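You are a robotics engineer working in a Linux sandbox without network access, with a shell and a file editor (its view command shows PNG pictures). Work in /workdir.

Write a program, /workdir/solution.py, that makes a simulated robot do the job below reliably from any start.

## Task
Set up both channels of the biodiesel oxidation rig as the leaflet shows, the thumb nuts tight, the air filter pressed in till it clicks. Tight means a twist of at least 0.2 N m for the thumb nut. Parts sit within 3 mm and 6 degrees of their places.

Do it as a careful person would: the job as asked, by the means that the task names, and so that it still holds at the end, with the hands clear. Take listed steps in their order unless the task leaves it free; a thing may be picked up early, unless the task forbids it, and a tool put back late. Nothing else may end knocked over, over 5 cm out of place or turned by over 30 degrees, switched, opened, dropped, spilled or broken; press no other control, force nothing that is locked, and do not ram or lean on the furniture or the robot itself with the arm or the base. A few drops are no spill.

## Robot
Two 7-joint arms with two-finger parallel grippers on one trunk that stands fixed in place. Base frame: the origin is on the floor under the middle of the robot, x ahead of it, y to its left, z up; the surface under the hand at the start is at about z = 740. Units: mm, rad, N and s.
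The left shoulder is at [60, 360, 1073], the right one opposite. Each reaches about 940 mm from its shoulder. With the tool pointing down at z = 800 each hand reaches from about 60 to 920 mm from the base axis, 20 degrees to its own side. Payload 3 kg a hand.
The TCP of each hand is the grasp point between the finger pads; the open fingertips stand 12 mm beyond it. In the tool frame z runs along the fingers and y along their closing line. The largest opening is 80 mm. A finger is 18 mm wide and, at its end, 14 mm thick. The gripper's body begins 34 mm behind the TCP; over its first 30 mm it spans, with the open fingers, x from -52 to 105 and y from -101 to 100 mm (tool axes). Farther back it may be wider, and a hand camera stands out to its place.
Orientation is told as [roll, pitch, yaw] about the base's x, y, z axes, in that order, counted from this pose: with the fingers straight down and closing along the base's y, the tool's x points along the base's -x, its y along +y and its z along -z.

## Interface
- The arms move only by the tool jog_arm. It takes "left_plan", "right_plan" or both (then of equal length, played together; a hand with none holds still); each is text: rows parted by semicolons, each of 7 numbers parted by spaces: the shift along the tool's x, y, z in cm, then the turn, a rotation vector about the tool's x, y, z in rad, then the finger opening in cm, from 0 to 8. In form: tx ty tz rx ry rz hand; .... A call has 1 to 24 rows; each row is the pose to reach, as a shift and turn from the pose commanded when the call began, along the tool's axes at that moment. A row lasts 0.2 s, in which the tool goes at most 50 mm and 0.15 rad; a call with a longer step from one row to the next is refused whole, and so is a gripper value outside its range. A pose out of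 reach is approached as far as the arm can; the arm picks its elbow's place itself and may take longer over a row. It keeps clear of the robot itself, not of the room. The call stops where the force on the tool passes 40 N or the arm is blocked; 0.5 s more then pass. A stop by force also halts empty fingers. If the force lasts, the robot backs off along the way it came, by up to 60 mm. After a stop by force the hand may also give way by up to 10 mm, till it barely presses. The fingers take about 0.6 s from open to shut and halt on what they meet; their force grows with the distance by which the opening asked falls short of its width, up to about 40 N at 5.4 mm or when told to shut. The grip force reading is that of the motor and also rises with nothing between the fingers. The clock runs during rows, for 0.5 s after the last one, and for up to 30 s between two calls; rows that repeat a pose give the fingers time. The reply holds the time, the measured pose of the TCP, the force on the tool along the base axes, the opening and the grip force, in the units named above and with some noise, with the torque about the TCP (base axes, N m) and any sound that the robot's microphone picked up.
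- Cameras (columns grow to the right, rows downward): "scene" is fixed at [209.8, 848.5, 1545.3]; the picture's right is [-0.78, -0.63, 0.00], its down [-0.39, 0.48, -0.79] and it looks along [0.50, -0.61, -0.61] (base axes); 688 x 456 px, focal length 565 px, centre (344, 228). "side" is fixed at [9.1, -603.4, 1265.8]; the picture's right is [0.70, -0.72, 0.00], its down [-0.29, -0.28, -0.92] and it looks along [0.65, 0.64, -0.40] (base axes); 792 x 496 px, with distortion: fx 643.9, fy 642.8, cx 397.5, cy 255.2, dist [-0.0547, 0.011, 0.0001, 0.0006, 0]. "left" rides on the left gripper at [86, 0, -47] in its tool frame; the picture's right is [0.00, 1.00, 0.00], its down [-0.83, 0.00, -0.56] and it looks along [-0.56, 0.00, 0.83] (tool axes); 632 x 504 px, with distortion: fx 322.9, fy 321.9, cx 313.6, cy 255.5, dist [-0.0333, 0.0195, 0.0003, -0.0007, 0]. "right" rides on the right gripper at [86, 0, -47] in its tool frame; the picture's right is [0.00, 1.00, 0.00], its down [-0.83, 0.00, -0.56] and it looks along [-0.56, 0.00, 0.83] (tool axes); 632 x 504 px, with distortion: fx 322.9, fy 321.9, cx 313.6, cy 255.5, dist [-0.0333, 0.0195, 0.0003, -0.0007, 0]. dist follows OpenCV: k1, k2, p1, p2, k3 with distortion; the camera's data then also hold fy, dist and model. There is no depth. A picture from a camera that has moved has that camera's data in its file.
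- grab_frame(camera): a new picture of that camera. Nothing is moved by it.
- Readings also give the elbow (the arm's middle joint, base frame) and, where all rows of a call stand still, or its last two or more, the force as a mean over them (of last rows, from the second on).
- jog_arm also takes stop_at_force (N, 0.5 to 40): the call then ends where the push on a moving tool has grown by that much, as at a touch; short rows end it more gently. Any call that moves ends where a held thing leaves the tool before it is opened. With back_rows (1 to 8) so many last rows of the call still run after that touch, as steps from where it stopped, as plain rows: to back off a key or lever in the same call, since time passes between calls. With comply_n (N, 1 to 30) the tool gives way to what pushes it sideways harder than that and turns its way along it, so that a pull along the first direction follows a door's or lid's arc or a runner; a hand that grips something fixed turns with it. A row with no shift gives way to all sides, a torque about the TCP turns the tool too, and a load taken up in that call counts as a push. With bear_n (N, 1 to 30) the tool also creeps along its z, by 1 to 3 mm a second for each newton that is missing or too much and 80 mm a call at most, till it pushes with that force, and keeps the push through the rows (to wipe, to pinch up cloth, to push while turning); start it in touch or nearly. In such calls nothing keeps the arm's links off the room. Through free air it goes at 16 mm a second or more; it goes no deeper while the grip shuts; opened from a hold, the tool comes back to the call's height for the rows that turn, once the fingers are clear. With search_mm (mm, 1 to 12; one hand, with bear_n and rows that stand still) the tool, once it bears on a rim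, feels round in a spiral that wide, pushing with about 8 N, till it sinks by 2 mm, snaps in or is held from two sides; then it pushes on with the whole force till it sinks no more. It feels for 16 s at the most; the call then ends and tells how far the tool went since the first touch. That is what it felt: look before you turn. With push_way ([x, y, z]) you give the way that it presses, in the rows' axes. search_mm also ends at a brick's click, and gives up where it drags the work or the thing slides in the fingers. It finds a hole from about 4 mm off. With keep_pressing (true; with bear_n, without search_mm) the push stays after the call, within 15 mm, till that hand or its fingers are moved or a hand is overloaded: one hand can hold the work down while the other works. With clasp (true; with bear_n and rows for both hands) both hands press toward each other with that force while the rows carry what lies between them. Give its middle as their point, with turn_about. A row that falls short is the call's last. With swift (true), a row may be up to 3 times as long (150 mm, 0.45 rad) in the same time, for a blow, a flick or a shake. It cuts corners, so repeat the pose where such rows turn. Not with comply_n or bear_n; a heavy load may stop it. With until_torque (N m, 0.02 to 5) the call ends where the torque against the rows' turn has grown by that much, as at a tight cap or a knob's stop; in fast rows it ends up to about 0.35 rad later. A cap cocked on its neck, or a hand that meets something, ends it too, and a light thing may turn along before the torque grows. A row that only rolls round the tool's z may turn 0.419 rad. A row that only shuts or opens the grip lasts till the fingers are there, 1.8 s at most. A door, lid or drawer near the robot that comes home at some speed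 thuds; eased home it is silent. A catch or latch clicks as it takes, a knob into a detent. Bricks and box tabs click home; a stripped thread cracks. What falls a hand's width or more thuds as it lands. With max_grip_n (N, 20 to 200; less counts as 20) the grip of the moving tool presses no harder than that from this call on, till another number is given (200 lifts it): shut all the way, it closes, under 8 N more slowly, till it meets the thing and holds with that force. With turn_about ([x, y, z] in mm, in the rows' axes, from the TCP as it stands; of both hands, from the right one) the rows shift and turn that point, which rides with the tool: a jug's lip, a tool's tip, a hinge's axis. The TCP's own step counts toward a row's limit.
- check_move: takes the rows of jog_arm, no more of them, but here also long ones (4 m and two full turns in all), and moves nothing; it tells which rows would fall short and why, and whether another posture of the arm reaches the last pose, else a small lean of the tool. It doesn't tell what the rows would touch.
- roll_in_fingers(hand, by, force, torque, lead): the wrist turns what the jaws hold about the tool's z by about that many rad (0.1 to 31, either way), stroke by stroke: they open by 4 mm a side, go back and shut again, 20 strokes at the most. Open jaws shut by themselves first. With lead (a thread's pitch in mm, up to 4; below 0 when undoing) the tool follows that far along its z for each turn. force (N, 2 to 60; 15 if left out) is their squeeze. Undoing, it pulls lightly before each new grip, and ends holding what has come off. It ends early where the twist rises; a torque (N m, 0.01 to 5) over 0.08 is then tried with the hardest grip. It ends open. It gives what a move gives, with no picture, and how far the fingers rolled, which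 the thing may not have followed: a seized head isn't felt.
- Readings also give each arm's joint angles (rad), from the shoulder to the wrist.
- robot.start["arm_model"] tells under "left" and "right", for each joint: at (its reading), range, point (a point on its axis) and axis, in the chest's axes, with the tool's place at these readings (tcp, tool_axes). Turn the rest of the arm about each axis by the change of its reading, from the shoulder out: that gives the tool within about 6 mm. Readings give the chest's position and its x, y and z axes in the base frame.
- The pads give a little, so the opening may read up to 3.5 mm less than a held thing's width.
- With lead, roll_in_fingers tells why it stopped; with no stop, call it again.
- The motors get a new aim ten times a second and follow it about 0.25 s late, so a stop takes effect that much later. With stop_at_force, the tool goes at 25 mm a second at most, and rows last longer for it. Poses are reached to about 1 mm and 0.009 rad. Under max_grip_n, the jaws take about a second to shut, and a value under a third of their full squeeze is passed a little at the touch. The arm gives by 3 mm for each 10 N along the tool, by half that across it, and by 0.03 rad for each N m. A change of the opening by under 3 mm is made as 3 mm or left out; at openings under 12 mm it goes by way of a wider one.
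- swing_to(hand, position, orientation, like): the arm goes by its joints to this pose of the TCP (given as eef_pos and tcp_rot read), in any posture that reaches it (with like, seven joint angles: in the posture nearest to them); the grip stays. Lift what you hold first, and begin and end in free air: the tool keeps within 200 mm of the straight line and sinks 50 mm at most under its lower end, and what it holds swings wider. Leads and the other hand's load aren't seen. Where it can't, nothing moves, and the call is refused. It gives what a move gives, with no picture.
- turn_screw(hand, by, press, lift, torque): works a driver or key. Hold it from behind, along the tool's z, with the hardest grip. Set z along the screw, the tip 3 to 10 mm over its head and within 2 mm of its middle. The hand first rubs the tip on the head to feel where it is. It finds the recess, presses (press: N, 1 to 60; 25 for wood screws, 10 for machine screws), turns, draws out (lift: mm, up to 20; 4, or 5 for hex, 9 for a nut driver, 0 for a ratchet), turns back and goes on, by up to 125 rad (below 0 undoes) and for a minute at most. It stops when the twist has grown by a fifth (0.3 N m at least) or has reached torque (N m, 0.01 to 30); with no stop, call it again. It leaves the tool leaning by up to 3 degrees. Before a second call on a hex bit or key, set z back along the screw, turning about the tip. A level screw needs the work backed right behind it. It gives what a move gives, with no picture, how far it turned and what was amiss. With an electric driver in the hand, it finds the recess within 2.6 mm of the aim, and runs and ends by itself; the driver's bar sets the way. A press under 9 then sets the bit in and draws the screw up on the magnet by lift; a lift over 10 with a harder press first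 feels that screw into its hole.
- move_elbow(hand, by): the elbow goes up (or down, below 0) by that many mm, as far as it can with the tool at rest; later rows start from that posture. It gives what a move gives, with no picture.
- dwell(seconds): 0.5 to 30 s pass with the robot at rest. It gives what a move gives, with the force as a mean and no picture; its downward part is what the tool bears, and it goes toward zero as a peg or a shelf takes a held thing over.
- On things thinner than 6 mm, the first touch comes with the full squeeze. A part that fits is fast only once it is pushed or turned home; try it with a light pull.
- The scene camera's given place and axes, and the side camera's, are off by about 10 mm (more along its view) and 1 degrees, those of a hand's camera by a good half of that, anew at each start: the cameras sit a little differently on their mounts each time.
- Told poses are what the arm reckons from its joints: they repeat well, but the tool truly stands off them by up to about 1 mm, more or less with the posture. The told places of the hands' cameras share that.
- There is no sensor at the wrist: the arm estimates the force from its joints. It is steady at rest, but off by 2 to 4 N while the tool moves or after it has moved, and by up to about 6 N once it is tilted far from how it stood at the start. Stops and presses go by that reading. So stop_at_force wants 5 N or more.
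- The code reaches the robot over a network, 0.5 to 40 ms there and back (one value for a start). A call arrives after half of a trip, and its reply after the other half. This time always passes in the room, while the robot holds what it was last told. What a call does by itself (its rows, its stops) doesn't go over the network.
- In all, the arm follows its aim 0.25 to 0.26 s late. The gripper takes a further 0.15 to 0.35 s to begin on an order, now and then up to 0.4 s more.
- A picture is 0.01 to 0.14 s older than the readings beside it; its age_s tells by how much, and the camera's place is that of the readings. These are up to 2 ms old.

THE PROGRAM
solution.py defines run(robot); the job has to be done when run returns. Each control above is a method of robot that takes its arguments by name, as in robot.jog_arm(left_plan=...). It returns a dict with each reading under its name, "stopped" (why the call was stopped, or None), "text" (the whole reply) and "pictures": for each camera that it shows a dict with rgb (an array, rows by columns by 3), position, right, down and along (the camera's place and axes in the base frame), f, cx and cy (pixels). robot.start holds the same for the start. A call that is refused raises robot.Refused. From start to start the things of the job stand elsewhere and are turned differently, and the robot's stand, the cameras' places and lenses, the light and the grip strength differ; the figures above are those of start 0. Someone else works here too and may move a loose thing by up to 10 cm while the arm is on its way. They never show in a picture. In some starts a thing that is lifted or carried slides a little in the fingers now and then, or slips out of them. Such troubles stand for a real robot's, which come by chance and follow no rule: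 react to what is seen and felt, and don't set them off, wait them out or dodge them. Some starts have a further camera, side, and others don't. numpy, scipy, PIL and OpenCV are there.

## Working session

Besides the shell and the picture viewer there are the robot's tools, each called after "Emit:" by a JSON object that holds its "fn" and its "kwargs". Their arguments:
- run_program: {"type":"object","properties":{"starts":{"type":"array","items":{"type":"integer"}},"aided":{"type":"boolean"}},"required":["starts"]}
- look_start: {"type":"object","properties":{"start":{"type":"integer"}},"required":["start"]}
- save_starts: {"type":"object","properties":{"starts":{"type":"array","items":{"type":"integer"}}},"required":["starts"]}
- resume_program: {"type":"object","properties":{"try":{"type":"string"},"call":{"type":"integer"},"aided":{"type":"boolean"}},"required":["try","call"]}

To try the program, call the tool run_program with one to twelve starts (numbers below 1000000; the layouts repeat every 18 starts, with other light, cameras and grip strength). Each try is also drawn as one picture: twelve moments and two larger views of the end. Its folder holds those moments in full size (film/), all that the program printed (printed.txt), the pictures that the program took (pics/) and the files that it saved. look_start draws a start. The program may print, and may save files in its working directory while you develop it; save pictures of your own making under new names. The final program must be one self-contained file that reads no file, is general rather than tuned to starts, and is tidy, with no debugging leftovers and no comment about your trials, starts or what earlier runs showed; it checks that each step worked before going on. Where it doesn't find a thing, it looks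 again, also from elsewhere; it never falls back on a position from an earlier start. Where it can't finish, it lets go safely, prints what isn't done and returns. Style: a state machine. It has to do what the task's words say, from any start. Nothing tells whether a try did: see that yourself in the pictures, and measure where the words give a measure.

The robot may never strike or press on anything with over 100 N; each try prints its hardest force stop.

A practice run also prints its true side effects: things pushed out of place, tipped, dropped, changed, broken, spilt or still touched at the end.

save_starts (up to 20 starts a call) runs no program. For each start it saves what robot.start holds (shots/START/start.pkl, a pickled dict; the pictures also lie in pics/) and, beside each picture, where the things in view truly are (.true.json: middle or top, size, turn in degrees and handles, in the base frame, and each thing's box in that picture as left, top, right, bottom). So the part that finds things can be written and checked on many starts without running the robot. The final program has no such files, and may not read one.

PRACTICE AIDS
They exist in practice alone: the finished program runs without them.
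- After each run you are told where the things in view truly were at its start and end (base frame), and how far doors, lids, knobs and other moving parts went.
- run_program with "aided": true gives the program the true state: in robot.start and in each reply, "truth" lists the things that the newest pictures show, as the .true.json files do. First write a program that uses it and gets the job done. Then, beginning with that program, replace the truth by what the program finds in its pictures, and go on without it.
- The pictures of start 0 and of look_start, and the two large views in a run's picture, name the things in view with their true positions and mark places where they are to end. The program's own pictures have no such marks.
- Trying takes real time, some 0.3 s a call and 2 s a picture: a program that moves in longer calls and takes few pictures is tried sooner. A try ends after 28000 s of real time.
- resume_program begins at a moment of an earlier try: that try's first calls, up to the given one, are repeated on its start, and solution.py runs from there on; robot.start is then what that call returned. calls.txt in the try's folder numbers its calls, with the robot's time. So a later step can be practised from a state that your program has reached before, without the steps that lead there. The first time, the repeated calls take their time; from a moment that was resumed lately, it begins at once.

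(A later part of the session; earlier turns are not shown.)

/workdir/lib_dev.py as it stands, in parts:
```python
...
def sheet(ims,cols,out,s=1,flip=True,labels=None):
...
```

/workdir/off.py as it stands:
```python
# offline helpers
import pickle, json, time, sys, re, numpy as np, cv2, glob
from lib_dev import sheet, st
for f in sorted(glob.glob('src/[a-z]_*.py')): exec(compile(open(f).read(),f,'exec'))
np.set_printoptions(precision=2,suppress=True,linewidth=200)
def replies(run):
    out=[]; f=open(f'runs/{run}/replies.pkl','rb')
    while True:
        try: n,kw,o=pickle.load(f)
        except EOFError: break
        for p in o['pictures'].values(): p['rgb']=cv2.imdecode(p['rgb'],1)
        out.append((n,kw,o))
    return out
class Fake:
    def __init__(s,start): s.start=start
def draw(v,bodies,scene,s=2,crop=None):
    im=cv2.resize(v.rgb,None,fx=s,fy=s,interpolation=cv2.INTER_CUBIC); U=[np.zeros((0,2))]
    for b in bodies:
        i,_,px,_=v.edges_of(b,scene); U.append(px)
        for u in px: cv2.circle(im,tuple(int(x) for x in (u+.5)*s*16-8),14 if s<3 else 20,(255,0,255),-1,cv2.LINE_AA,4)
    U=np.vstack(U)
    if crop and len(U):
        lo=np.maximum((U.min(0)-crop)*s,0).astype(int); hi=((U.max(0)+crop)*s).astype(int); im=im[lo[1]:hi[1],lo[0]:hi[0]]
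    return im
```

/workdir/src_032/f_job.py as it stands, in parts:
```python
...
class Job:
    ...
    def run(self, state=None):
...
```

Emit:
{"fn": "run_program", "kwargs": {"starts": [115,116,117,118,119,120]}}

```text
start 115: the program ran to its end; ended at 941 s after 347 calls; force stops 0; side effects: none; picture: runs/032_start115/film.png
truly, at the start (base frame, mm): heat sleeve middle [662.0, 306.0, 769.0], turned -103.0 degrees; reaction tube middle [775.0, 407.0, 806.0], turned -90.0 degrees; measuring cup middle [570.0, 401.0, 775.0], turned -85.0 degrees; cup cover middle [578.0, 304.0, 752.0], turned -99.0 degrees; tube head middle [561.0, 166.0, 747.0], turned 109.0 degrees; air lance middle [780.0, 300.0, 817.0], turned 0.0 degrees; electrode middle [757.0, -160.0, 788.0], turned -90.0 degrees; vapour bridge middle [807.0, -190.0, 796.0], turned -90.0 degrees; heat sleeve middle [691.0, -188.0, 769.0], turned -116.0 degrees; reaction tube middle [775.0, 347.0, 806.0], turned -90.0 degrees; measuring cup middle [640.0, -299.0, 775.0], turned -114.0 degrees; cup cover middle [600.0, -186.0, 752.0], turned 106.0 degrees; tube head middle [564.0, -77.0, 747.0], turned -89.0 degrees; air lance middle [780.0, 258.0, 817.0], turned 0.0 degrees; electrode middle [757.0, -210.0, 788.0], turned -90.0 degrees; vapour bridge middle [807.0, -290.0, 796.0], turned -90.0 degrees
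truly, at the end (base frame, mm): heat sleeve middle [725.0, 92.0, 779.0], turned -159.0 degrees; reaction tube middle [725.0, 92.0, 813.0], turned -158.0 degrees; measuring cup middle [726.0, 167.0, 830.0], turned -143.0 degrees; cup cover middle [726.0, 156.0, 870.0], turned -91.0 degrees; tube head middle [725.0, 104.0, 874.0], turned 89.0 degrees; air lance middle [750.0, 85.0, 850.0], turned 0.0 degrees; electrode middle [727.0, 176.0, 857.0], turned -72.0 degrees; vapour bridge middle [725.0, 126.0, 895.0], turned -91.0 degrees; heat sleeve middle [725.0, 8.0, 779.0], turned -68.0 degrees; reaction tube middle [725.0, 8.0, 813.0], turned -75.0 degrees; measuring cup middle [725.0, -67.0, 830.0], turned -69.0 degrees; cup cover middle [726.0, -56.0, 870.0], turned 90.0 degrees; tube head middle [725.0, -5.0, 874.0], turned -90.0 degrees; air lance middle [751.0, 15.0, 850.0], turned 1.0 degrees; electrode middle [726.0, -76.0, 857.0], turned -22.0 degrees; vapour bridge middle [725.0, -27.0, 895.0], turned 91.0 degrees

start 116: the program ran to its end; ended at 684 s after 345 calls; force stops 0; side effects: none; picture: runs/032_start116/film.png
truly, at the start (base frame, mm): heat sleeve middle [662.0, 283.0, 769.0], turned -84.0 degrees; reaction tube middle [775.0, 407.0, 806.0], turned -90.0 degrees; measuring cup middle [573.0, 399.0, 775.0], turned -94.0 degrees; cup cover middle [573.0, 296.0, 752.0], turned -97.0 degrees; tube head middle [591.0, 185.0, 747.0], turned 107.0 degrees; air lance middle [780.0, 300.0, 817.0], turned 0.0 degrees; electrode middle [757.0, -160.0, 788.0], turned -90.0 degrees; vapour bridge middle [807.0, -190.0, 796.0], turned -90.0 degrees; heat sleeve middle [667.0, -194.0, 769.0], turned -105.0 degrees; reaction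 tube middle [775.0, 347.0, 806.0], turned -90.0 degrees; measuring cup middle [663.0, -295.0, 775.0], turned -63.0 degrees; cup cover middle [584.0, -197.0, 752.0], turned 106.0 degrees; tube head middle [554.0, -49.0, 747.0], turned -91.0 degrees; air lance middle [780.0, 258.0, 817.0], turned 0.0 degrees; electrode middle [757.0, -210.0, 788.0], turned -90.0 degrees; vapour bridge middle [807.0, -290.0, 796.0], turned -90.0 degrees
truly, at the end (base frame, mm): heat sleeve middle [725.0, 92.0, 779.0], turned -139.0 degrees; reaction tube middle [725.0, 92.0, 813.0], turned -158.0 degrees; measuring cup middle [726.0, 167.0, 830.0], turned -153.0 degrees; cup cover middle [726.0, 156.0, 870.0], turned -92.0 degrees; tube head middle [725.0, 105.0, 874.0], turned 89.0 degrees; air lance middle [780.0, 300.0, 817.0], turned 0.0 degrees; electrode middle [757.0, -160.0, 788.0], turned -90.0 degrees; vapour bridge middle [807.0, -190.0, 796.0], turned -90.0 degrees; heat sleeve middle [725.0, 8.0, 779.0], turned -58.0 degrees; reaction tube middle [725.0, 8.0, 813.0], turned -75.0 degrees; measuring cup middle [725.0, -67.0, 830.0], turned -18.0 degrees; cup cover middle [726.0, -56.0, 870.0], turned 90.0 degrees; tube head middle [725.0, -6.0, 880.0], turned -89.0 degrees; air lance middle [780.0, 258.0, 817.0], turned 0.0 degrees; electrode middle [757.0, -210.0, 788.0], turned -90.0 degrees; vapour bridge middle [807.0, -290.0, 796.0], turned -90.0 degrees
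Not done: the tube head of channel B
Not done: the thumb nut of channel B
Not done: the thumb nut of channel A
Not done: the air lance of channel B
Not done: the air lance of channel A
Not done: the electrode of channel A
Not done: the electrode of channel B
Not done: the vapour bridge of channel A
Not done: the vapour bridge of channel B

start 117: the program ran to its end; ended at 917 s after 346 calls; force stops 0; side effects: none; picture: runs/032_start117/film.png
truly, at the start (base frame, mm): heat sleeve middle [665.0, 265.0, 769.0], turned -107.0 degrees; reaction tube middle [775.0, 407.0, 806.0], turned -90.0 degrees; measuring cup middle [639.0, 414.0, 775.0], turned -73.0 degrees; cup cover middle [574.0, 309.0, 752.0], turned -84.0 degrees; tube head middle [589.0, 204.0, 747.0], turned 88.0 degrees; air lance middle [780.0, 300.0, 817.0], turned 0.0 degrees; electrode middle [757.0, -160.0, 788.0], turned -90.0 degrees; vapour bridge middle [807.0, -190.0, 796.0], turned -90.0 degrees; heat sleeve middle [681.0, -177.0, 769.0], turned -94.0 degrees; reaction tube middle [775.0, 347.0, 806.0], turned -90.0 degrees; measuring cup middle [675.0, -298.0, 775.0], turned -93.0 degrees; cup cover middle [589.0, -236.0, 752.0], turned 127.0 degrees; tube head middle [571.0, -122.0, 747.0], turned -109.0 degrees; air lance middle [780.0, 258.0, 817.0], turned 0.0 degrees; electrode middle [757.0, -210.0, 788.0], turned -90.0 degrees; vapour bridge middle [807.0, -290.0, 796.0], turned -90.0 degrees
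truly, at the end (base frame, mm): heat sleeve middle [725.0, 92.0, 779.0], turned -159.0 degrees; reaction tube middle [726.0, 92.0, 813.0], turned -158.0 degrees; measuring cup middle [725.0, 167.0, 830.0], turned -130.0 degrees; cup cover middle [726.0, 156.0, 870.0], turned -90.0 degrees; tube head middle [725.0, 104.0, 874.0], turned 89.0 degrees; air lance middle [750.0, 85.0, 850.0], turned 0.0 degrees; electrode middle [726.0, 175.0, 857.0], turned -124.0 degrees; vapour bridge middle [726.0, 127.0, 895.0], turned -91.0 degrees; heat sleeve middle [725.0, 7.0, 779.0], turned -50.0 degrees; reaction tube middle [725.0, 7.0, 813.0], turned -75.0 degrees; measuring cup middle [725.0, -67.0, 830.0], turned -48.0 degrees; cup cover middle [725.0, -56.0, 870.0], turned 90.0 degrees; tube head middle [725.0, -5.0, 874.0], turned -91.0 degrees; air lance middle [751.0, 15.0, 850.0], turned 0.0 degrees; electrode middle [725.0, -76.0, 857.0], turned -22.0 degrees; vapour bridge middle [725.0, -27.0, 895.0], turned 90.0 degrees

start 118: the program ran to its end; ended at 1516 s after 442 calls; force stops 0; side effects: ox nut0 on the floor; picture: runs/032_start118/film.png
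truly, at the start (base frame, mm): heat sleeve middle [685.0, 245.0, 769.0], turned -84.0 degrees; reaction tube middle [775.0, 407.0, 806.0], turned -90.0 degrees; measuring cup middle [610.0, 408.0, 775.0], turned -110.0 degrees; cup cover middle [565.0, 309.0, 752.0], turned -102.0 degrees; tube head middle [576.0, 203.0, 747.0], turned 80.0 degrees; air lance middle [780.0, 300.0, 817.0], turned 0.0 degrees; electrode middle [757.0, -160.0, 788.0], turned -90.0 degrees; vapour bridge middle [807.0, -190.0, 796.0], turned -90.0 degrees; heat sleeve middle [698.0, -160.0, 769.0], turned -107.0 degrees; reaction tube middle [775.0, 347.0, 806.0], turned -90.0 degrees; measuring cup middle [675.0, -308.0, 775.0], turned -116.0 degrees; cup cover middle [588.0, -196.0, 752.0], turned 89.0 degrees; tube head middle [593.0, -63.0, 747.0], turned -92.0 degrees; air lance middle [780.0, 258.0, 817.0], turned 0.0 degrees; electrode middle [757.0, -210.0, 788.0], turned -90.0 degrees; vapour bridge middle [807.0, -290.0, 796.0], turned -90.0 degrees
truly, at the end (base frame, mm): heat sleeve middle [725.0, 92.0, 779.0], turned 158.0 degrees; reaction tube middle [726.0, 92.0, 813.0], turned -159.0 degrees; measuring cup middle [726.0, 167.0, 830.0], turned -168.0 degrees; cup cover middle [726.0, 156.0, 870.0], turned -92.0 degrees; tube head middle [726.0, 104.0, 874.0], turned 92.0 degrees; air lance middle [780.0, 300.0, 817.0], turned 0.0 degrees; electrode middle [757.0, -160.0, 788.0], turned -90.0 degrees; vapour bridge middle [807.0, -190.0, 796.0], turned -90.0 degrees; heat sleeve middle [725.0, 8.0, 779.0], turned -61.0 degrees; reaction tube middle [725.0, 8.0, 813.0], turned -75.0 degrees; measuring cup middle [725.0, -67.0, 830.0], turned -72.0 degrees; cup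 cover middle [725.0, -56.0, 870.0], turned 90.0 degrees; tube head middle [725.0, -4.0, 874.0], turned -90.0 degrees; air lance middle [780.0, 258.0, 817.0], turned 0.0 degrees; electrode middle [757.0, -210.0, 788.0], turned -90.0 degrees; vapour bridge middle [807.0, -290.0, 796.0], turned -90.0 degrees
Not done: the thumb nut of channel A
Not done: the air lance of channel B
Not done: the air lance of channel A
Not done: the electrode of channel A
Not done: the electrode of channel B
Not done: the vapour bridge of channel A
Not done: the vapour bridge of channel B

start 119: the program ran to its end; ended at 950 s after 336 calls; force stops 0; side effects: none; picture: runs/032_start119/film.png
truly, at the start (base frame, mm): heat sleeve middle [674.0, 296.0, 769.0], turned -72.0 degrees; reaction tube middle [775.0, 407.0, 806.0], turned -90.0 degrees; measuring cup middle [591.0, 402.0, 775.0], turned -66.0 degrees; cup cover middle [587.0, 307.0, 752.0], turned -101.0 degrees; tube head middle [556.0, 149.0, 747.0], turned 91.0 degrees; air lance middle [780.0, 300.0, 817.0], turned 0.0 degrees; electrode middle [757.0, -160.0, 788.0], turned -90.0 degrees; vapour bridge middle [807.0, -190.0, 796.0], turned -90.0 degrees; heat sleeve middle [678.0, -156.0, 769.0], turned -106.0 degrees; reaction tube middle [775.0, 347.0, 806.0], turned -90.0 degrees; measuring cup middle [607.0, -321.0, 775.0], turned -74.0 degrees; cup cover middle [601.0, -186.0, 752.0], turned 81.0 degrees; tube head middle [562.0, -84.0, 747.0], turned -67.0 degrees; air lance middle [780.0, 258.0, 817.0], turned 0.0 degrees; electrode middle [757.0, -210.0, 788.0], turned -90.0 degrees; vapour bridge middle [807.0, -290.0, 796.0], turned -90.0 degrees
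truly, at the end (base frame, mm): heat sleeve middle [725.0, 92.0, 779.0], turned -130.0 degrees; reaction tube middle [725.0, 91.0, 813.0], turned -158.0 degrees; measuring cup middle [725.0, 167.0, 830.0], turned -124.0 degrees; cup cover middle [725.0, 156.0, 870.0], turned -90.0 degrees; tube head middle [725.0, 104.0, 874.0], turned 90.0 degrees; air lance middle [750.0, 85.0, 850.0], turned 1.0 degrees; electrode middle [724.0, 176.0, 857.0], turned -125.0 degrees; vapour bridge middle [725.0, 127.0, 895.0], turned -90.0 degrees; heat sleeve middle [725.0, 8.0, 779.0], turned -64.0 degrees; reaction tube middle [724.0, 7.0, 813.0], turned -74.0 degrees; measuring cup middle [725.0, -67.0, 830.0], turned -29.0 degrees; cup cover middle [724.0, -56.0, 870.0], turned 89.0 degrees; tube head middle [725.0, -5.0, 874.0], turned -89.0 degrees; air lance middle [750.0, 15.0, 850.0], turned 1.0 degrees; electrode middle [724.0, -76.0, 857.0], turned -22.0 degrees; vapour bridge middle [725.0, -27.0, 895.0], turned 89.0 degrees

start 120: the program ran to its end; ended at 331 s after 176 calls; force stops 0; side effects: none; picture: runs/032_start120/film.png
truly, at the start (base frame, mm): heat sleeve middle [673.0, 236.0, 769.0], turned -55.0 degrees; reaction tube middle [775.0, 407.0, 806.0], turned -90.0 degrees; measuring cup middle [694.0, 429.0, 775.0], turned -86.0 degrees; cup cover middle [647.0, 340.0, 752.0], turned -94.0 degrees; tube head middle [569.0, 184.0, 747.0], turned 83.0 degrees; air lance middle [780.0, 300.0, 817.0], turned 0.0 degrees; electrode middle [757.0, -160.0, 788.0], turned -90.0 degrees; vapour bridge middle [807.0, -190.0, 796.0], turned -90.0 degrees; heat sleeve middle [664.0, -209.0, 769.0], turned -100.0 degrees; reaction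 tube middle [775.0, 347.0, 806.0], turned -90.0 degrees; measuring cup middle [652.0, -292.0, 775.0], turned -91.0 degrees; cup cover middle [574.0, -178.0, 752.0], turned 101.0 degrees; tube head middle [562.0, -84.0, 747.0], turned -99.0 degrees; air lance middle [780.0, 258.0, 817.0], turned 0.0 degrees; electrode middle [757.0, -210.0, 788.0], turned -90.0 degrees; vapour bridge middle [807.0, -290.0, 796.0], turned -90.0 degrees
truly, at the end (base frame, mm): heat sleeve middle [673.0, 236.0, 769.0], turned -55.0 degrees; reaction tube middle [775.0, 407.0, 806.0], turned -90.0 degrees; measuring cup middle [694.0, 429.0, 775.0], turned -86.0 degrees; cup cover middle [647.0, 340.0, 752.0], turned -94.0 degrees; tube head middle [569.0, 184.0, 747.0], turned 83.0 degrees; air lance middle [780.0, 300.0, 817.0], turned 0.0 degrees; electrode middle [757.0, -160.0, 788.0], turned -90.0 degrees; vapour bridge middle [807.0, -190.0, 796.0], turned -90.0 degrees; heat sleeve middle [664.0, -209.0, 769.0], turned -100.0 degrees; reaction tube middle [775.0, 347.0, 806.0], turned -90.0 degrees; measuring cup middle [652.0, -292.0, 775.0], turned -91.0 degrees; cup cover middle [574.0, -178.0, 752.0], turned 101.0 degrees; tube head middle [562.0, -84.0, 747.0], turned -99.0 degrees; air lance middle [780.0, 258.0, 817.0], turned 0.0 degrees; electrode middle [757.0, -210.0, 788.0], turned -90.0 degrees; vapour bridge middle [807.0, -290.0, 796.0], turned -90.0 degrees
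Not done: the temperature probe
Not done: the heat sleeve of channel B
Not done: the heat sleeve of channel A
Not done: the reaction tube of channel B
Not done: the reaction tube of channel A
Not done: the measuring cup of channel A
Not done: the measuring cup of channel B
Not done: the cup cover of channel B
Not done: the cup cover of channel A
Not done: the tube head of channel A
Not done: the tube head of channel B
Not done: the thumb nut of channel B
Not done: the thumb nut of channel A
Not done: the air lance of channel B
Not done: the air lance of channel A
Not done: the electrode of channel A
Not done: the electrode of channel B
Not done: the vapour bridge of channel A
Not done: the vapour bridge of channel B
```

```bash
cd /workdir; ls runs/032_start116 runs/032_start116/pics | head -30; ls runs/032_start116/pics | wc -l; cut -c1-220 runs/032_start120/calls.txt | sed -n 30,110p
```

```text
runs/032_start116:
calls.txt
film
film.png
pics
printed.txt
solution.py

runs/032_start116/pics:
000_left.json
000_left.png
000_right.json
000_right.png
000_scene.json
000_scene.png
000_side.json
000_side.png
004_left.json
004_left.png
006_left.json
006_left.png
009_left.json
009_left.png
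011_left.json
011_left.png
014_left.json
014_left.png
016_left.json
016_left.png
020_right.json
250
30 49.9 s jog_arm
31 51.4 s jog_arm
32 51.4 s grab_frame
33 57.0 s jog_arm
34 60.7 s jog_arm
35 60.7 s grab_frame
36 61.8 s jog_arm
37 63.5 s jog_arm
38 64.8 s jog_arm
39 66.1 s jog_arm
40 71.3 s jog_arm
41 73.8 s jog_arm
42 77.1 s jog_arm
43 77.1 s grab_frame
44 78.1 s jog_arm
45 80.8 s jog_arm
46 83.3 s jog_arm
47 84.2 s jog_arm
48 84.2 s grab_frame
49 88.0 s jog_arm
50 90.6 s jog_arm
51 90.6 s grab_frame
52 91.8 s jog_arm
53 93.3 s jog_arm
54 94.8 s jog_arm
55 94.8 s grab_frame
56 98.5 s jog_arm
57 101.7 s jog_arm
58 104.6 s jog_arm
59 104.6 s grab_frame
60 107.3 s jog_arm
61 107.3 s grab_frame
62 112.1 s jog_arm
63 112.1 s grab_frame
64 119.5 s jog_arm
65 122.8 s jog_arm
66 122.8 s grab_frame
67 126.3 s jog_arm
68 126.3 s grab_frame
69 131.1 s jog_arm
70 131.1 s grab_frame
71 134.5 s jog_arm
72 134.5 s grab_frame
73 137.3 s jog_arm
74 137.3 s grab_frame
75 142.0 s jog_arm
76 142.0 s grab_frame
77 145.5 s jog_arm
78 148.6 s jog_arm
79 148.6 s grab_frame
80 151.8 s jog_arm
81 151.8 s grab_frame
82 157.3 s jog_arm
83 157.3 s grab_frame
84 160.5 s jog_arm
85 160.5 s grab_frame
86 163.4 s jog_arm
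87 163.4 s grab_frame
88 168.1 s jog_arm
89 168.1 s grab_frame
90 171.3 s jog_arm
91 171.3 s grab_frame
92 174.0 s jog_arm
93 174.1 s grab_frame
94 178.8 s jog_arm
95 178.8 s grab_frame
96 186.1 s jog_arm
97 188.7 s jog_arm
98 188.7 s grab_frame
99 191.5 s jog_arm
100 191.5 s grab_frame
101 196.2 s jog_arm
102 196.2 s grab_frame
103 199.4 s jog_arm
104 199.4 s grab_frame
105 202.2 s jog_arm
106 202.2 s grab_frame
107 206.9 s jog_arm
108 206.9 s grab_frame
109 209.8 s jog_arm
110 212.3 s jog_arm
```

View /workdir/runs/032_start120/film.png

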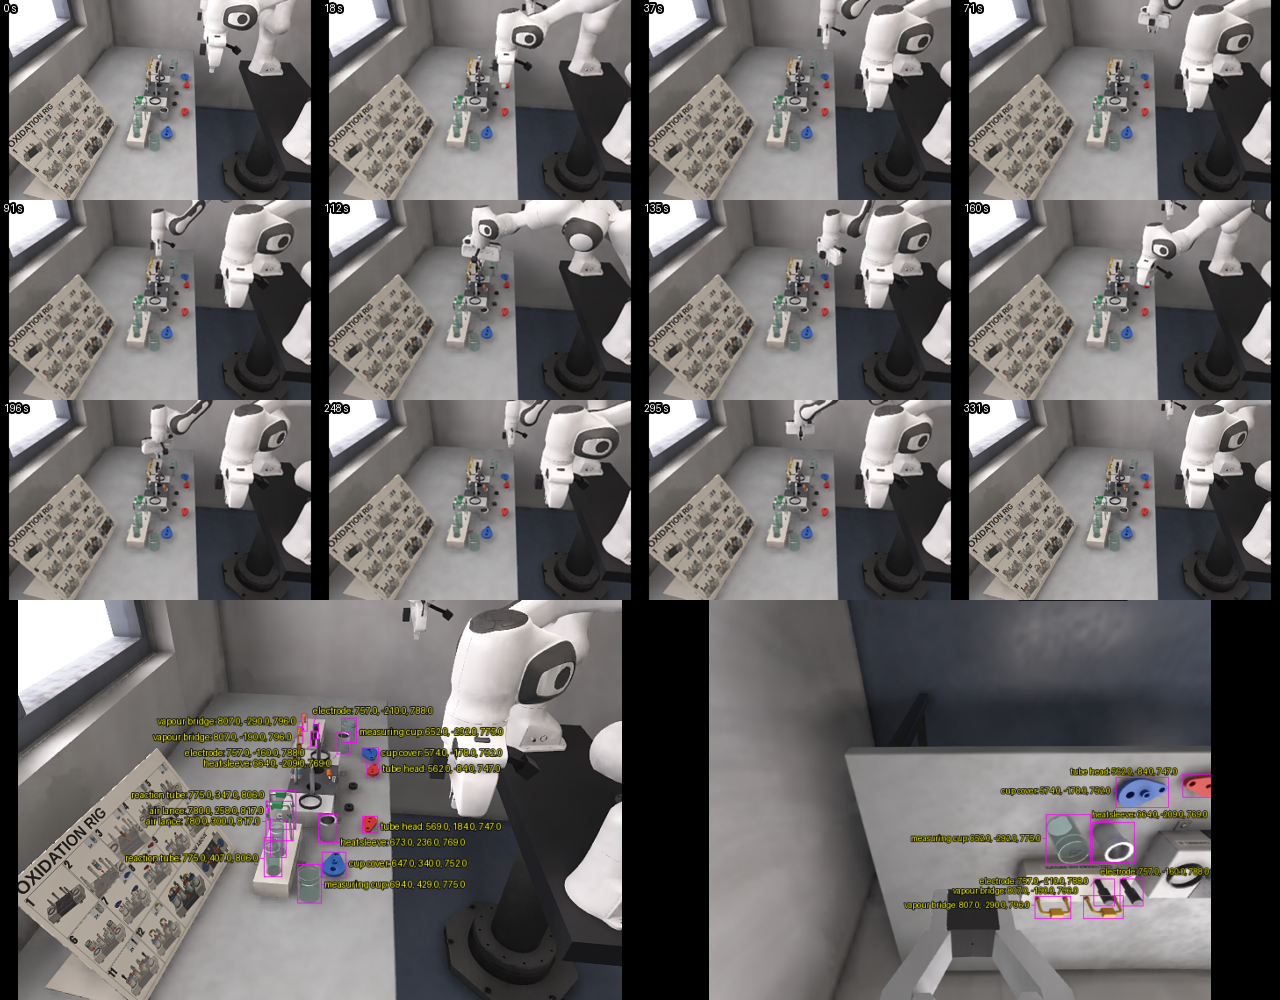

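```bash
cd /workdir && ls runs/032_start120/pics | grep png | tr '\n' ' '; echo; cat show.py; cat rp.py; cat build.py; cat dev/rec.py
```

```text
000_left.png 000_right.png 000_scene.png 000_side.png 004_left.png 006_left.png 009_left.png 011_left.png 014_left.png 016_left.png 020_right.png 022_right.png 025_right.png 027_right.png 030_right.png 032_right.png 035_right.png 039_right.png 043_right.png 054_left.png 060_left.png 064_right.png 068_right.png 074_left.png 076_left.png 079_left.png 083_right.png 086_right.png 088_right.png 091_right.png 093_right.png 096_right.png 099_left.png 102_left.png 104_left.png 107_left.png 109_left.png 111_left.png 114_left.png 116_left.png 118_left.png 122_right.png 124_right.png 127_right.png 129_right.png 131_right.png 134_right.png 137_left.png 139_left.png 142_left.png 144_left.png 146_left.png 148_left.png 153_right.png 155_right.png 157_right.png 160_right.png 162_right.png 164_right.png 168_left.png 170_left.png 172_left.png 174_left.png 177_left.png 179_left.png 183_right.png 185_right.png 188_right.png 190_right.png 192_right.png 194_right.png 198_left.png 200_left.png 202_left.png 204_left.png 206_left.png 209_left.png 
# show.py out cols scale crop run.start:call,call ...
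import sys,re,pickle,cv2,numpy as np
from lib_dev import sheet
def reps(r):
    out=[]; f=open(f'runs/{r}/replies.pkl','rb')
    while True:
        try: out.append(pickle.load(f))
        except EOFError: break
    n0=int(re.search(r'#(\d+)',open(f'runs/{r}/log.txt').read())[1])-1
    return {n0+i:o for i,o in enumerate(out)}
if __name__=='__main__':
  out,cols,s,crop=sys.argv[1],int(sys.argv[2]),float(sys.argv[3]),sys.argv[4]
  ims=[];L=[]
  for a in sys.argv[5:]:
    r,cs=a.split(':'); R=reps(r.replace('.','_start'))
    for c in cs.split(','):
        im=cv2.imdecode(list(R[int(c)][2]['pictures'].values())[0]['rgb'],1)
        if crop!='-':
            x0,y0,x1,y1=map(int,crop.split(',')); im=im[y0:y1,x0:x1]
        ims.append(im); L.append(r+':'+c)
  sheet(ims,cols,out,s,flip=False,labels=L)
# offline replay helpers
from off import *
import io
from show import reps
_G=globals()
class Replay:
    Refused=Exception
    def __init__(s,R,n): s.R,s.n=R,n
    def __getattr__(s,name):
        def call(**kw):
            s.n+=1
            while s.R[s.n][0]!=name if s.n in s.R else s.n<2000: s.n+=1
            return s.reply(s.n)
        return call
    def reply(s,n):
        o=dict(s.R[n][2]); o['pictures']={c:dict(p,rgb=cv2.imdecode(p['rgb'],1)) for c,p in o['pictures'].items()}; return o
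def states(run):
    out=[]; f=open(f'runs/{run}/states.pkl','rb')
    while True:
        try: out.append(pickle.load(f))
        except EOFError: return out
_cache={}
def load(run,call,state=None):
    """the job as it was at the last state entry at or before this call"""
    run=run.replace('.','_start')
    if run not in _cache: _cache[run]=(reps(run),states(run))
    R,S=_cache[run]
    n,name,blob=[s for s in S if s[0]<=call and state in (None,s[1])][-1]
    rob=Replay(R,n)
    class U(pickle.Unpickler):
        def persistent_load(s,p): return {"robot": lambda: rob, "class": lambda: _G[p[1]], "shape": lambda: SHAPES[p[1]], "kind": lambda: KINDS[p[1]], "none": lambda: None}[p[0]]()
    job=U(io.BytesIO(blob)).load(); job.state_name=name
    return job
def view_at(run,call):
    job=load(run,call-1); rob=job.robot; o=rob.reply(call); name=list(o['pictures'])[0]
    arm=job.arms[1 if name=='left' else -1]
    arm.gap=next(rob.R[k][2][name+'_finger_gap'] for k in range(call,-1,-1) if name+'_finger_gap' in rob.R[k][2])
    rob.n=call-1
    return job,arm,job.look(arm)
def note(*w):
    if VERB and w[0]!='STATE': print(*["%.2f"%x if isinstance(x,float) else x for x in w])
VERB=False
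import off; off.note=note
#!/usr/bin/env python3
"""build.py [--stop kind,side] [--resume run.start:call:state,...] [--extra file]"""
import sys, glob, pickle, base64, re
a=sys.argv[1:]; stop=None; res={}; extra=''
if '--stop' in a: k,s=a[a.index('--stop')+1].split(','); stop=(k,int(s))
if '--resume' in a:
  for item in a[a.index('--resume')+1].split(','):
    run,call,want=item.split(':'); call=int(call); run=run.replace('.','_start')
    log=open(f'runs/{run}/log.txt').read(); t=float(re.search(r'time_s: ([\d.]+)',log[log.index('\n#%d '%call):])[1])
    f=open(f'runs/{run}/states.pkl','rb')
    while True:
        n,state,blob=pickle.load(f)
        if n==call and want==state: res[t]=(n,state,base64.b64encode(blob).decode()); print('resume at',n,state,t); break
if '--extra' in a: extra=open(a[a.index('--extra')+1]).read()
src=''.join(open(f).read() for f in sorted(glob.glob('src/[a-f]_*.py')))
src+=open('dev/rec.py').read()+'\nDEV_STOP=%r\nDEV_RESUME=%r\n'%(stop,res)+open('dev/main.py').read()+extra
compile(src,'solution.py','exec'); open('solution.py','w').write(src)


# ================================================================ dev recorder
import pickle, time as _time


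class Recorder:
    def __init__(self, robot):
        self._r = robot; self.start = robot.start; self.Refused = robot.Refused; self.n = 0; self.t = robot.start.get("time_s", 0)
        self.log = open("log.txt", "w"); self.f = open("replies.pkl", "wb"); self._dump("start", {}, robot.start)

    def _dump(self, name, kw, o):
        o = dict(o); P = {}
        for c, p in o.get("pictures", {}).items():
            if c in ("left", "right"):
                p = dict(p); p["rgb"] = cv2.imencode(".png", np.asarray(p["rgb"]))[1]; P[c] = p
        o["pictures"] = P
        pickle.dump((name, kw, o), self.f); self.f.flush()

    def __getattr__(self, name):
        def call(**kw):
            self.n += 1
            self.log.write("\n#%d %s %s\n" % (self.n, name, {k: (v if not isinstance(v, str) or len(v) < 20 else "%d rows ..%s" % (v.count(";") + 1, v.split(";")[-1])) for k, v in kw.items()}))
            o = getattr(self._r, name)(**kw)
            self.t = o.get("time_s", self.t)
            self.log.write(o.get("text", "") + "\nSTOPPED=%s KEYS=%s\n" % (o.get("stopped"), [k for k in o if not k.startswith(("left_", "right_", "chest")) and k not in ("text", "stopped", "time_s", "pictures")])); self.log.flush()
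            self._dump(name, kw, o)
            return o
        return call
```

```bash
cd /workdir && cat lib_dev.py | head -40; cat > sp.py <<'E'
# sp.py out cols scale crop run.start n1,n2.. : pictures from pics/
import sys,glob,cv2
from lib_dev import sheet
out,cols,s,crop,r=sys.argv[1],int(sys.argv[2]),float(sys.argv[3]),sys.argv[4],sys.argv[5].replace('.','_start')
ims=[];L=[]
for n in sys.argv[6].split(','):
    f=glob.glob(f'runs/{r}/pics/{int(n):03d}_*.png')[0]
    im=cv2.imread(f)[:,:,::-1]
    if crop!='-':
        x0,y0,x1,y1=map(int,crop.split(',')); im=im[y0:y1,x0:x1]
    ims.append(im); L.append(f.split('/')[-1][:-4])
sheet(ims,cols,out,s,flip=False,labels=L)
E
python3 sp.py v/a.png 3 0.8 - 032.120 64,68,74,76,79,83,86,88,91; cat runs/032_start120/pics/074_left.json
```

```text
import pickle, json, numpy as np, cv2
def st(i): return pickle.load(open(f'shots/{i}/start.pkl','rb'))
def ld(run,name): return pickle.load(open(f'runs/{run}/{name}.pkl','rb'))
def sheet(ims,cols,out,s=1,flip=True,labels=None):
    L=[]
    for i,im in enumerate(ims):
        im=np.ascontiguousarray(im[::-1,::-1,::-1] if flip else im[:,:,::-1])
        im=cv2.resize(im,None,fx=s,fy=s,interpolation=cv2.INTER_CUBIC if s>1 else cv2.INTER_AREA)
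        if labels: cv2.putText(im,str(labels[i]),(5,18),0,0.55,(0,255,255),2)
        L.append(im)
    H=max(i.shape[0] for i in L); W=max(i.shape[1] for i in L)
    L=[cv2.copyMakeBorder(i,0,H-i.shape[0],0,W-i.shape[1],0) for i in L]
    while len(L)%cols: L.append(np.zeros_like(L[0]))
    cv2.imwrite(out,np.vstack([np.hstack(L[r:r+cols]) for r in range(0,len(L),cols)]))
{"position": [576.3, 71.1, 1001.5], "right": [0.4858, 0.874, 0.0016], "down": [0.7236, -0.4033, 0.5601], "along": [0.4901, -0.2708, -0.8284], "f": 322.9, "cx": 313.6, "cy": 255.5, "fy": 321.9, "dist": [-0.0333, 0.0195, 0.0003, -0.0007, 0], "model": "radial", "age_s": 0.113}
```

View /workdir/v/a.png

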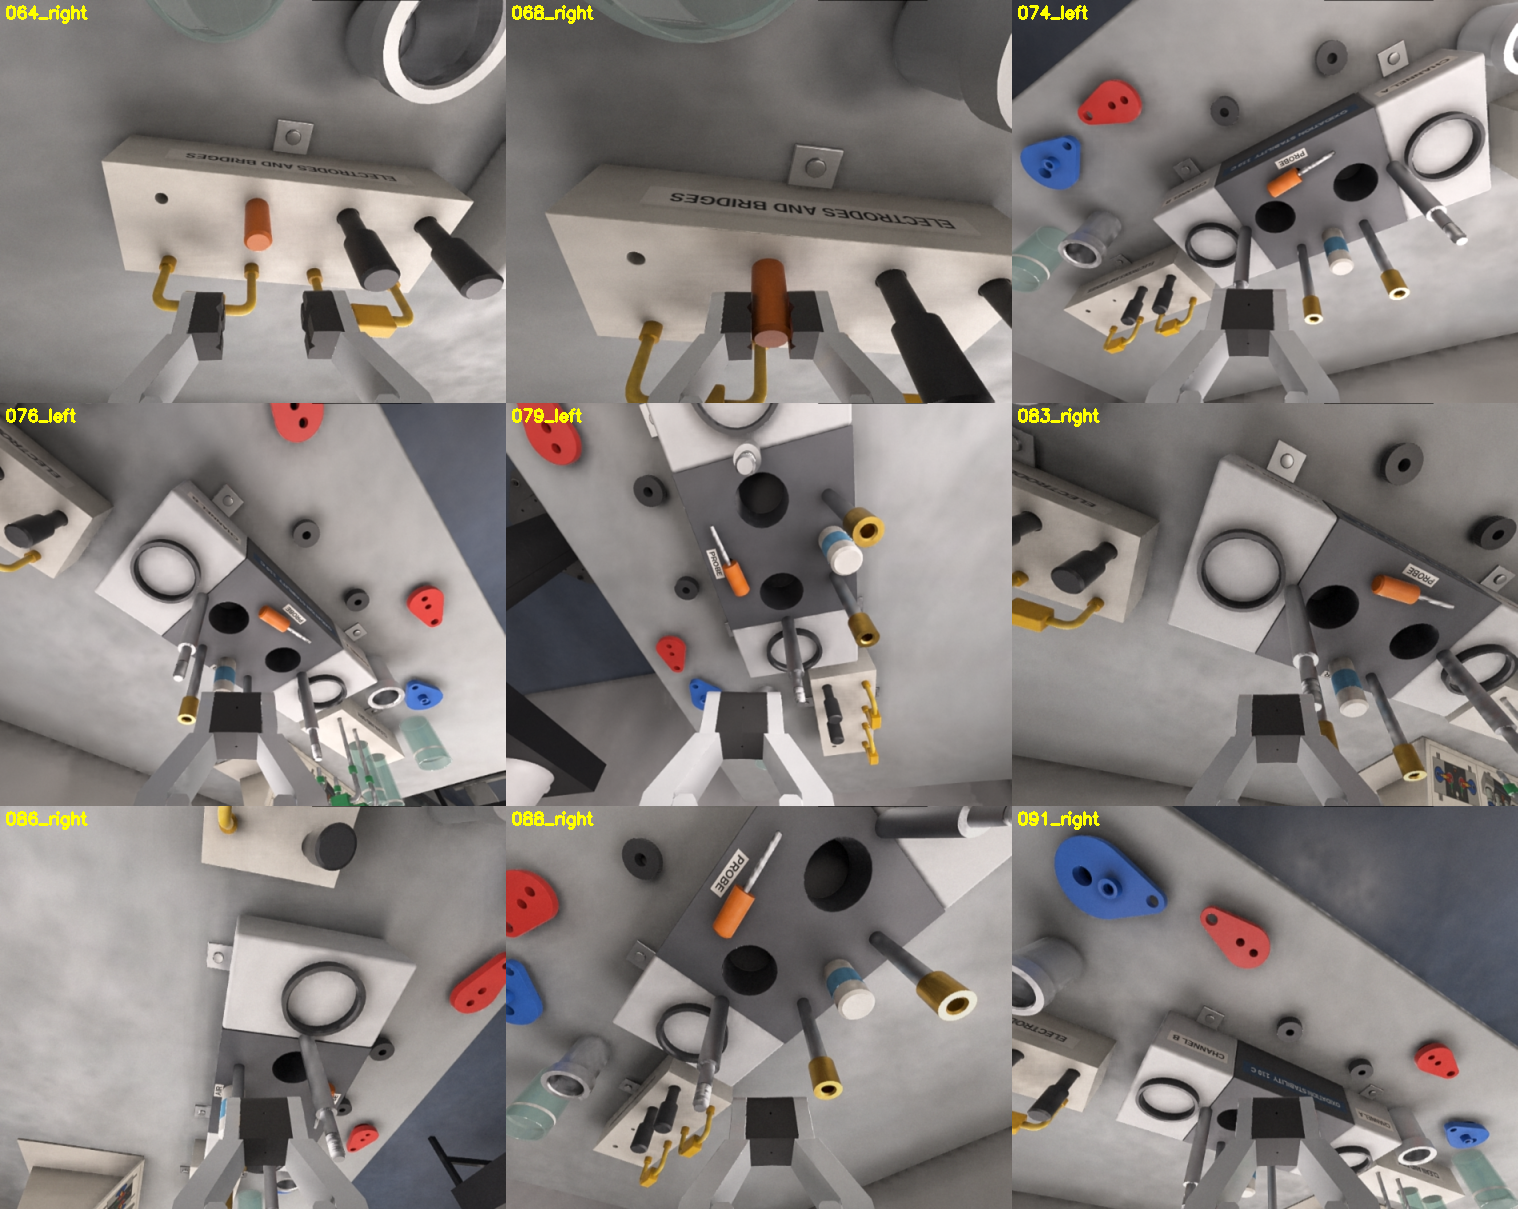

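```bash
cd /workdir && ls runs/032_start116/pics | grep png | tr '\n' ' ' | sed 's/.png//g'; echo; echo; ls runs/032_start118/pics | grep png | tr '\n' ' '| sed 's/.png//g'; echo; awk '{printf "%s:%s:%s ", $1,$2,substr($4,1,4)}' runs/032_start116/calls.txt | cut -c2600-
```

```text
000_left 000_right 000_scene 000_side 004_left 006_left 009_left 011_left 014_left 016_left 020_right 022_right 025_right 027_right 030_right 032_right 035_right 039_right 043_right 054_left 060_left 064_right 068_right 071_right 077_right 080_right 084_right 087_right 093_right 097_left 101_left 104_left 110_left 112_left 116_left 119_left 124_left 128_left 132_left 135_left 140_left 144_left 148_left 150_left 156_left 159_right 164_right 166_right 171_right 174_right 178_right 180_right 187_right 190_left 195_left 197_left 202_left 207_left 211_left 215_left 222_left 226_left 228_left 233_left 238_left 242_right 246_right 248_right 252_right 256_right 259_right 261_right 263_right 265_right 268_right 270_right 272_right 274_right 276_right 279_right 282_left 284_left 286_left 290_right 292_right 294_right 296_right 298_right 300_right 304_left 306_left 308_left 312_right 314_right 316_right 321_left 323_left 325_left 327_left 329_left 331_left 335_right 338_right 340_right 342_right 344_right 346_right 349_left 351_left 353_left 356_left 358_left 360_left 363_right 365_right 367_right 369_right 371_right 373_right 378_left 380_left 382_left 384_left 386_left 388_left 

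000_left 000_right 000_scene 000_side 004_left 006_left 009_left 011_left 014_left 016_left 020_right 022_right 025_right 027_right 030_right 032_right 035_right 039_right 043_right 054_left 060_left 064_right 069_right 072_right 078_right 082_right 086_right 089_right 095_right 099_left 104_left 107_left 113_left 116_left 120_left 123_left 128_left 132_left 136_left 139_left 144_left 148_left 152_left 154_left 160_left 163_right 168_right 170_right 175_right 179_right 183_right 185_right 192_right 195_left 200_left 202_left 209_left 211_left 213_left 215_left 219_left 223_left 227_left 230_left 235_left 241_left 246_left 248_left 252_left 258_left 261_right 265_right 272_right 276_right 278_right 285_right 287_right 291_right 293_right 307_right 310_left 314_left 316_left 345_left 347_left 349_left 351_left 353_left 355_left 358_left 360_left 362_left 364_left 366_left 368_left 371_right 373_right 375_right 378_left 380_left 383_left 385_left 387_left 389_left 392_left 394_left 396_left 398_left 400_left 402_left 404_left 406_left 408_left 410_left 412_left 414_left 416_left 418_left 421_left 423_left 425_left 427_left 429_left 431_left 433_left 435_left 437_left 440_left 442_left 444_left 446_left 449_right 451_right 453_right 455_right 457_right 459_right 461_right 463_right 465_right 467_right 469_right 472_right 474_right 476_right 478_right 480_right 482_right 484_right 486_right 488_right 490_right 492_right 494_right 496_right 
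.8:jog_ 186:317.7:jog_ 187:319.0:jog_ 188:322.2:jog_ 189:322.2:grab 190:324.1:jog_ 191:325.4:jog_ 192:326.7:jog_ 193:326.7:grab 194:330.6:jog_ 195:330.6:grab 196:331.7:jog_ 197:337.0:jog_ 198:339.2:jog_ 199:339.2:grab 200:348.9:jog_ 201:350.2:jog_ 202:352.1:jog_ 203:353.5:jog_ 204:353.5:grab 205:356.5:jog_ 206:359.6:jog_ 207:359.6:grab 208:360.9:jog_ 209:362.3:jog_ 210:363.8:jog_ 211:363.8:grab 212:367.5:jog_ 213:367.5:grab 214:368.6:jog_ 215:373.9:jog_ 216:376.0:jog_ 217:376.0:grab 218:386.2:jog_ 219:387.3:jog_ 220:387.3:grab 221:388.8:jog_ 222:390.1:jog_ 223:390.1:grab 224:392.3:jog_ 225:392.3:grab 226:395.1:jog_ 227:395.1:grab 228:399.9:jog_ 229:399.9:grab 230:433.0:jog_ 231:433.0:grab 232:436.6:jog_ 233:436.6:grab 234:441.7:jog_ 235:441.7:grab 236:448.3:jog_ 237:448.3:grab 238:451.1:jog_ 239:451.1:grab 240:455.9:jog_ 241:455.9:grab 242:460.8:jog_ 243:463.7:jog_ 244:463.7:grab 245:466.5:jog_ 246:466.5:grab 247:471.2:jog_ 248:471.2:grab 249:480.3:jog_ 250:483.0:jog_ 251:483.0:grab 252:485.7:jog_ 253:485.7:grab 254:490.5:jog_ 255:490.5:grab 256:494.3:jog_ 257:494.3:grab 258:497.0:jog_ 259:497.0:grab 260:501.8:jog_ 261:501.8:grab 262:534.9:jog_ 263:537.4:jog_ 264:537.4:grab 265:540.2:jog_ 266:540.2:grab 267:544.9:jog_ 268:544.9:grab 269:548.5:jog_ 270:549.6:move 271:551.9:jog_ 272:551.9:grab 273:554.6:jog_ 274:554.6:grab 275:559.4:jog_ 276:559.4:grab 277:562.2:jog_ 278:564.0:move 279:566.3:jog_ 280:566.3:grab 281:569.0:jog_ 282:569.0:grab 283:573.8:jog_ 284:573.8:grab 285:577.3:jog_ 286:577.3:grab 287:580.0:jog_ 288:580.0:grab 289:584.8:jog_ 290:584.8:grab 291:587.9:jog_ 292:589.7:move 293:592.0:jog_ 294:592.0:grab 295:594.8:jog_ 296:594.8:grab 297:599.5:jog_ 298:599.5:grab 299:602.4:jog_ 300:602.4:grab 301:605.2:jog_ 302:605.2:grab 303:609.9:jog_ 304:609.9:grab 305:612.9:jog_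 306:615.1:jog_ 307:615.1:grab 308:617.9:jog_ 309:617.9:grab 310:622.6:jog_ 311:622.6:grab 312:626.3:jog_ 313:626.3:grab 314:629.0:jog_ 315:629.0:grab 316:633.8:jog_ 317:633.8:grab 318:636.5:jog_ 319:638.7:jog_ 320:638.7:grab 321:641.5:jog_ 322:641.5:grab 323:646.2:jog_ 324:646.2:grab 325:649.3:jog_ 326:649.3:grab 327:652.0:jog_ 328:652.0:grab 329:656.8:jog_ 330:656.8:grab 331:660.2:jog_ 332:661.7:move 333:663.8:jog_ 334:663.8:grab 335:666.5:jog_ 336:666.5:grab 337:671.3:jog_ 338:671.3:grab 339:674.5:jog_ 340:674.6:grab 341:677.3:jog_ 342:677.3:grab 343:682.0:jog_ 344:682.0:grab 345:684.4:jog_ 
```

View /workdir/runs/032_start116/film.png

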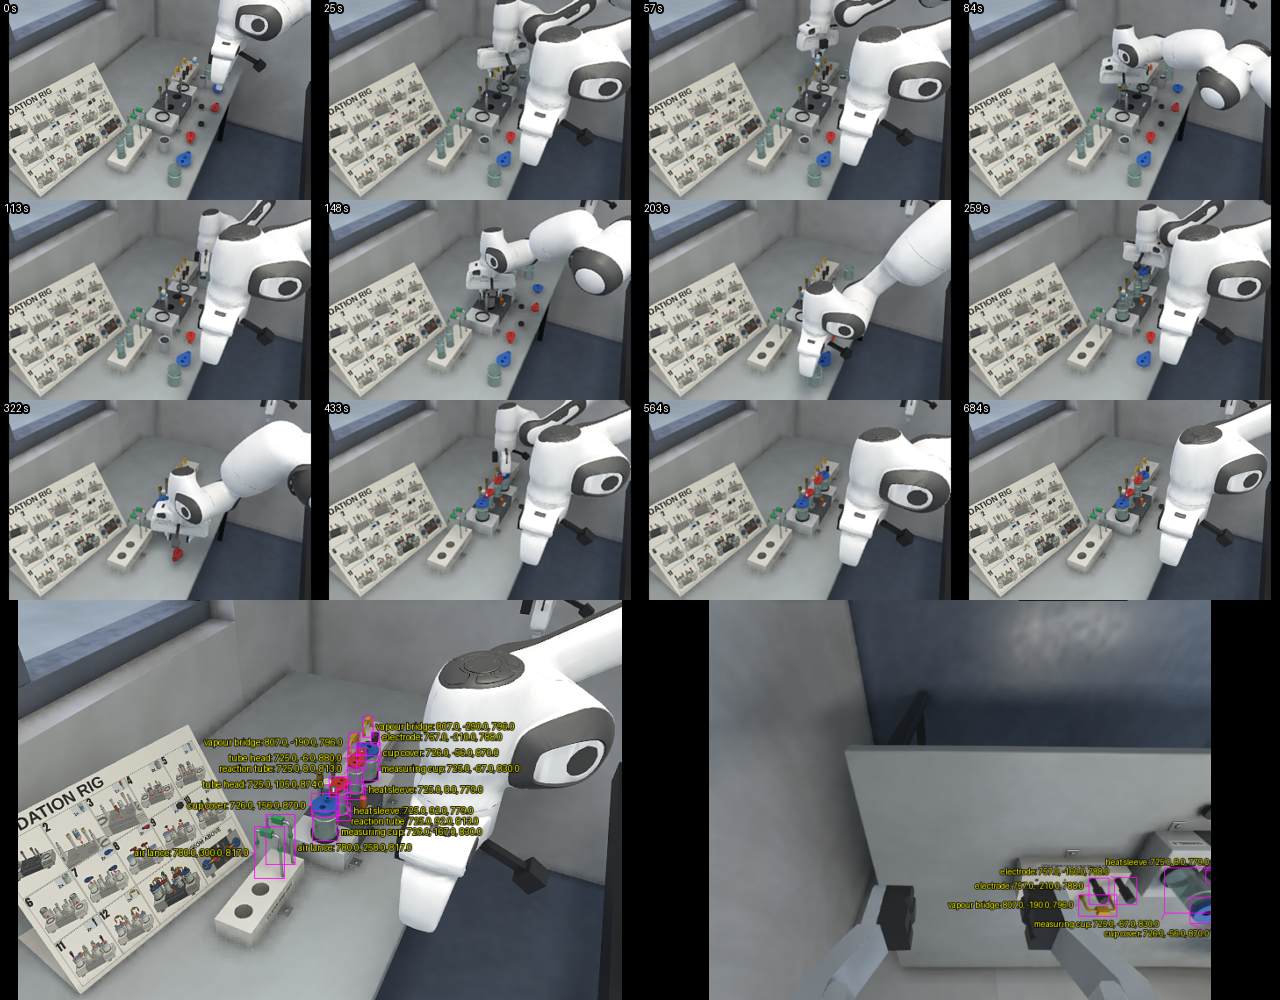

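```bash
cd /workdir && python3 sp.py v/a.png 3 0.8 - 032.116 242,246,248,252,256,259,261,263,265
```

```text
(no output)
```

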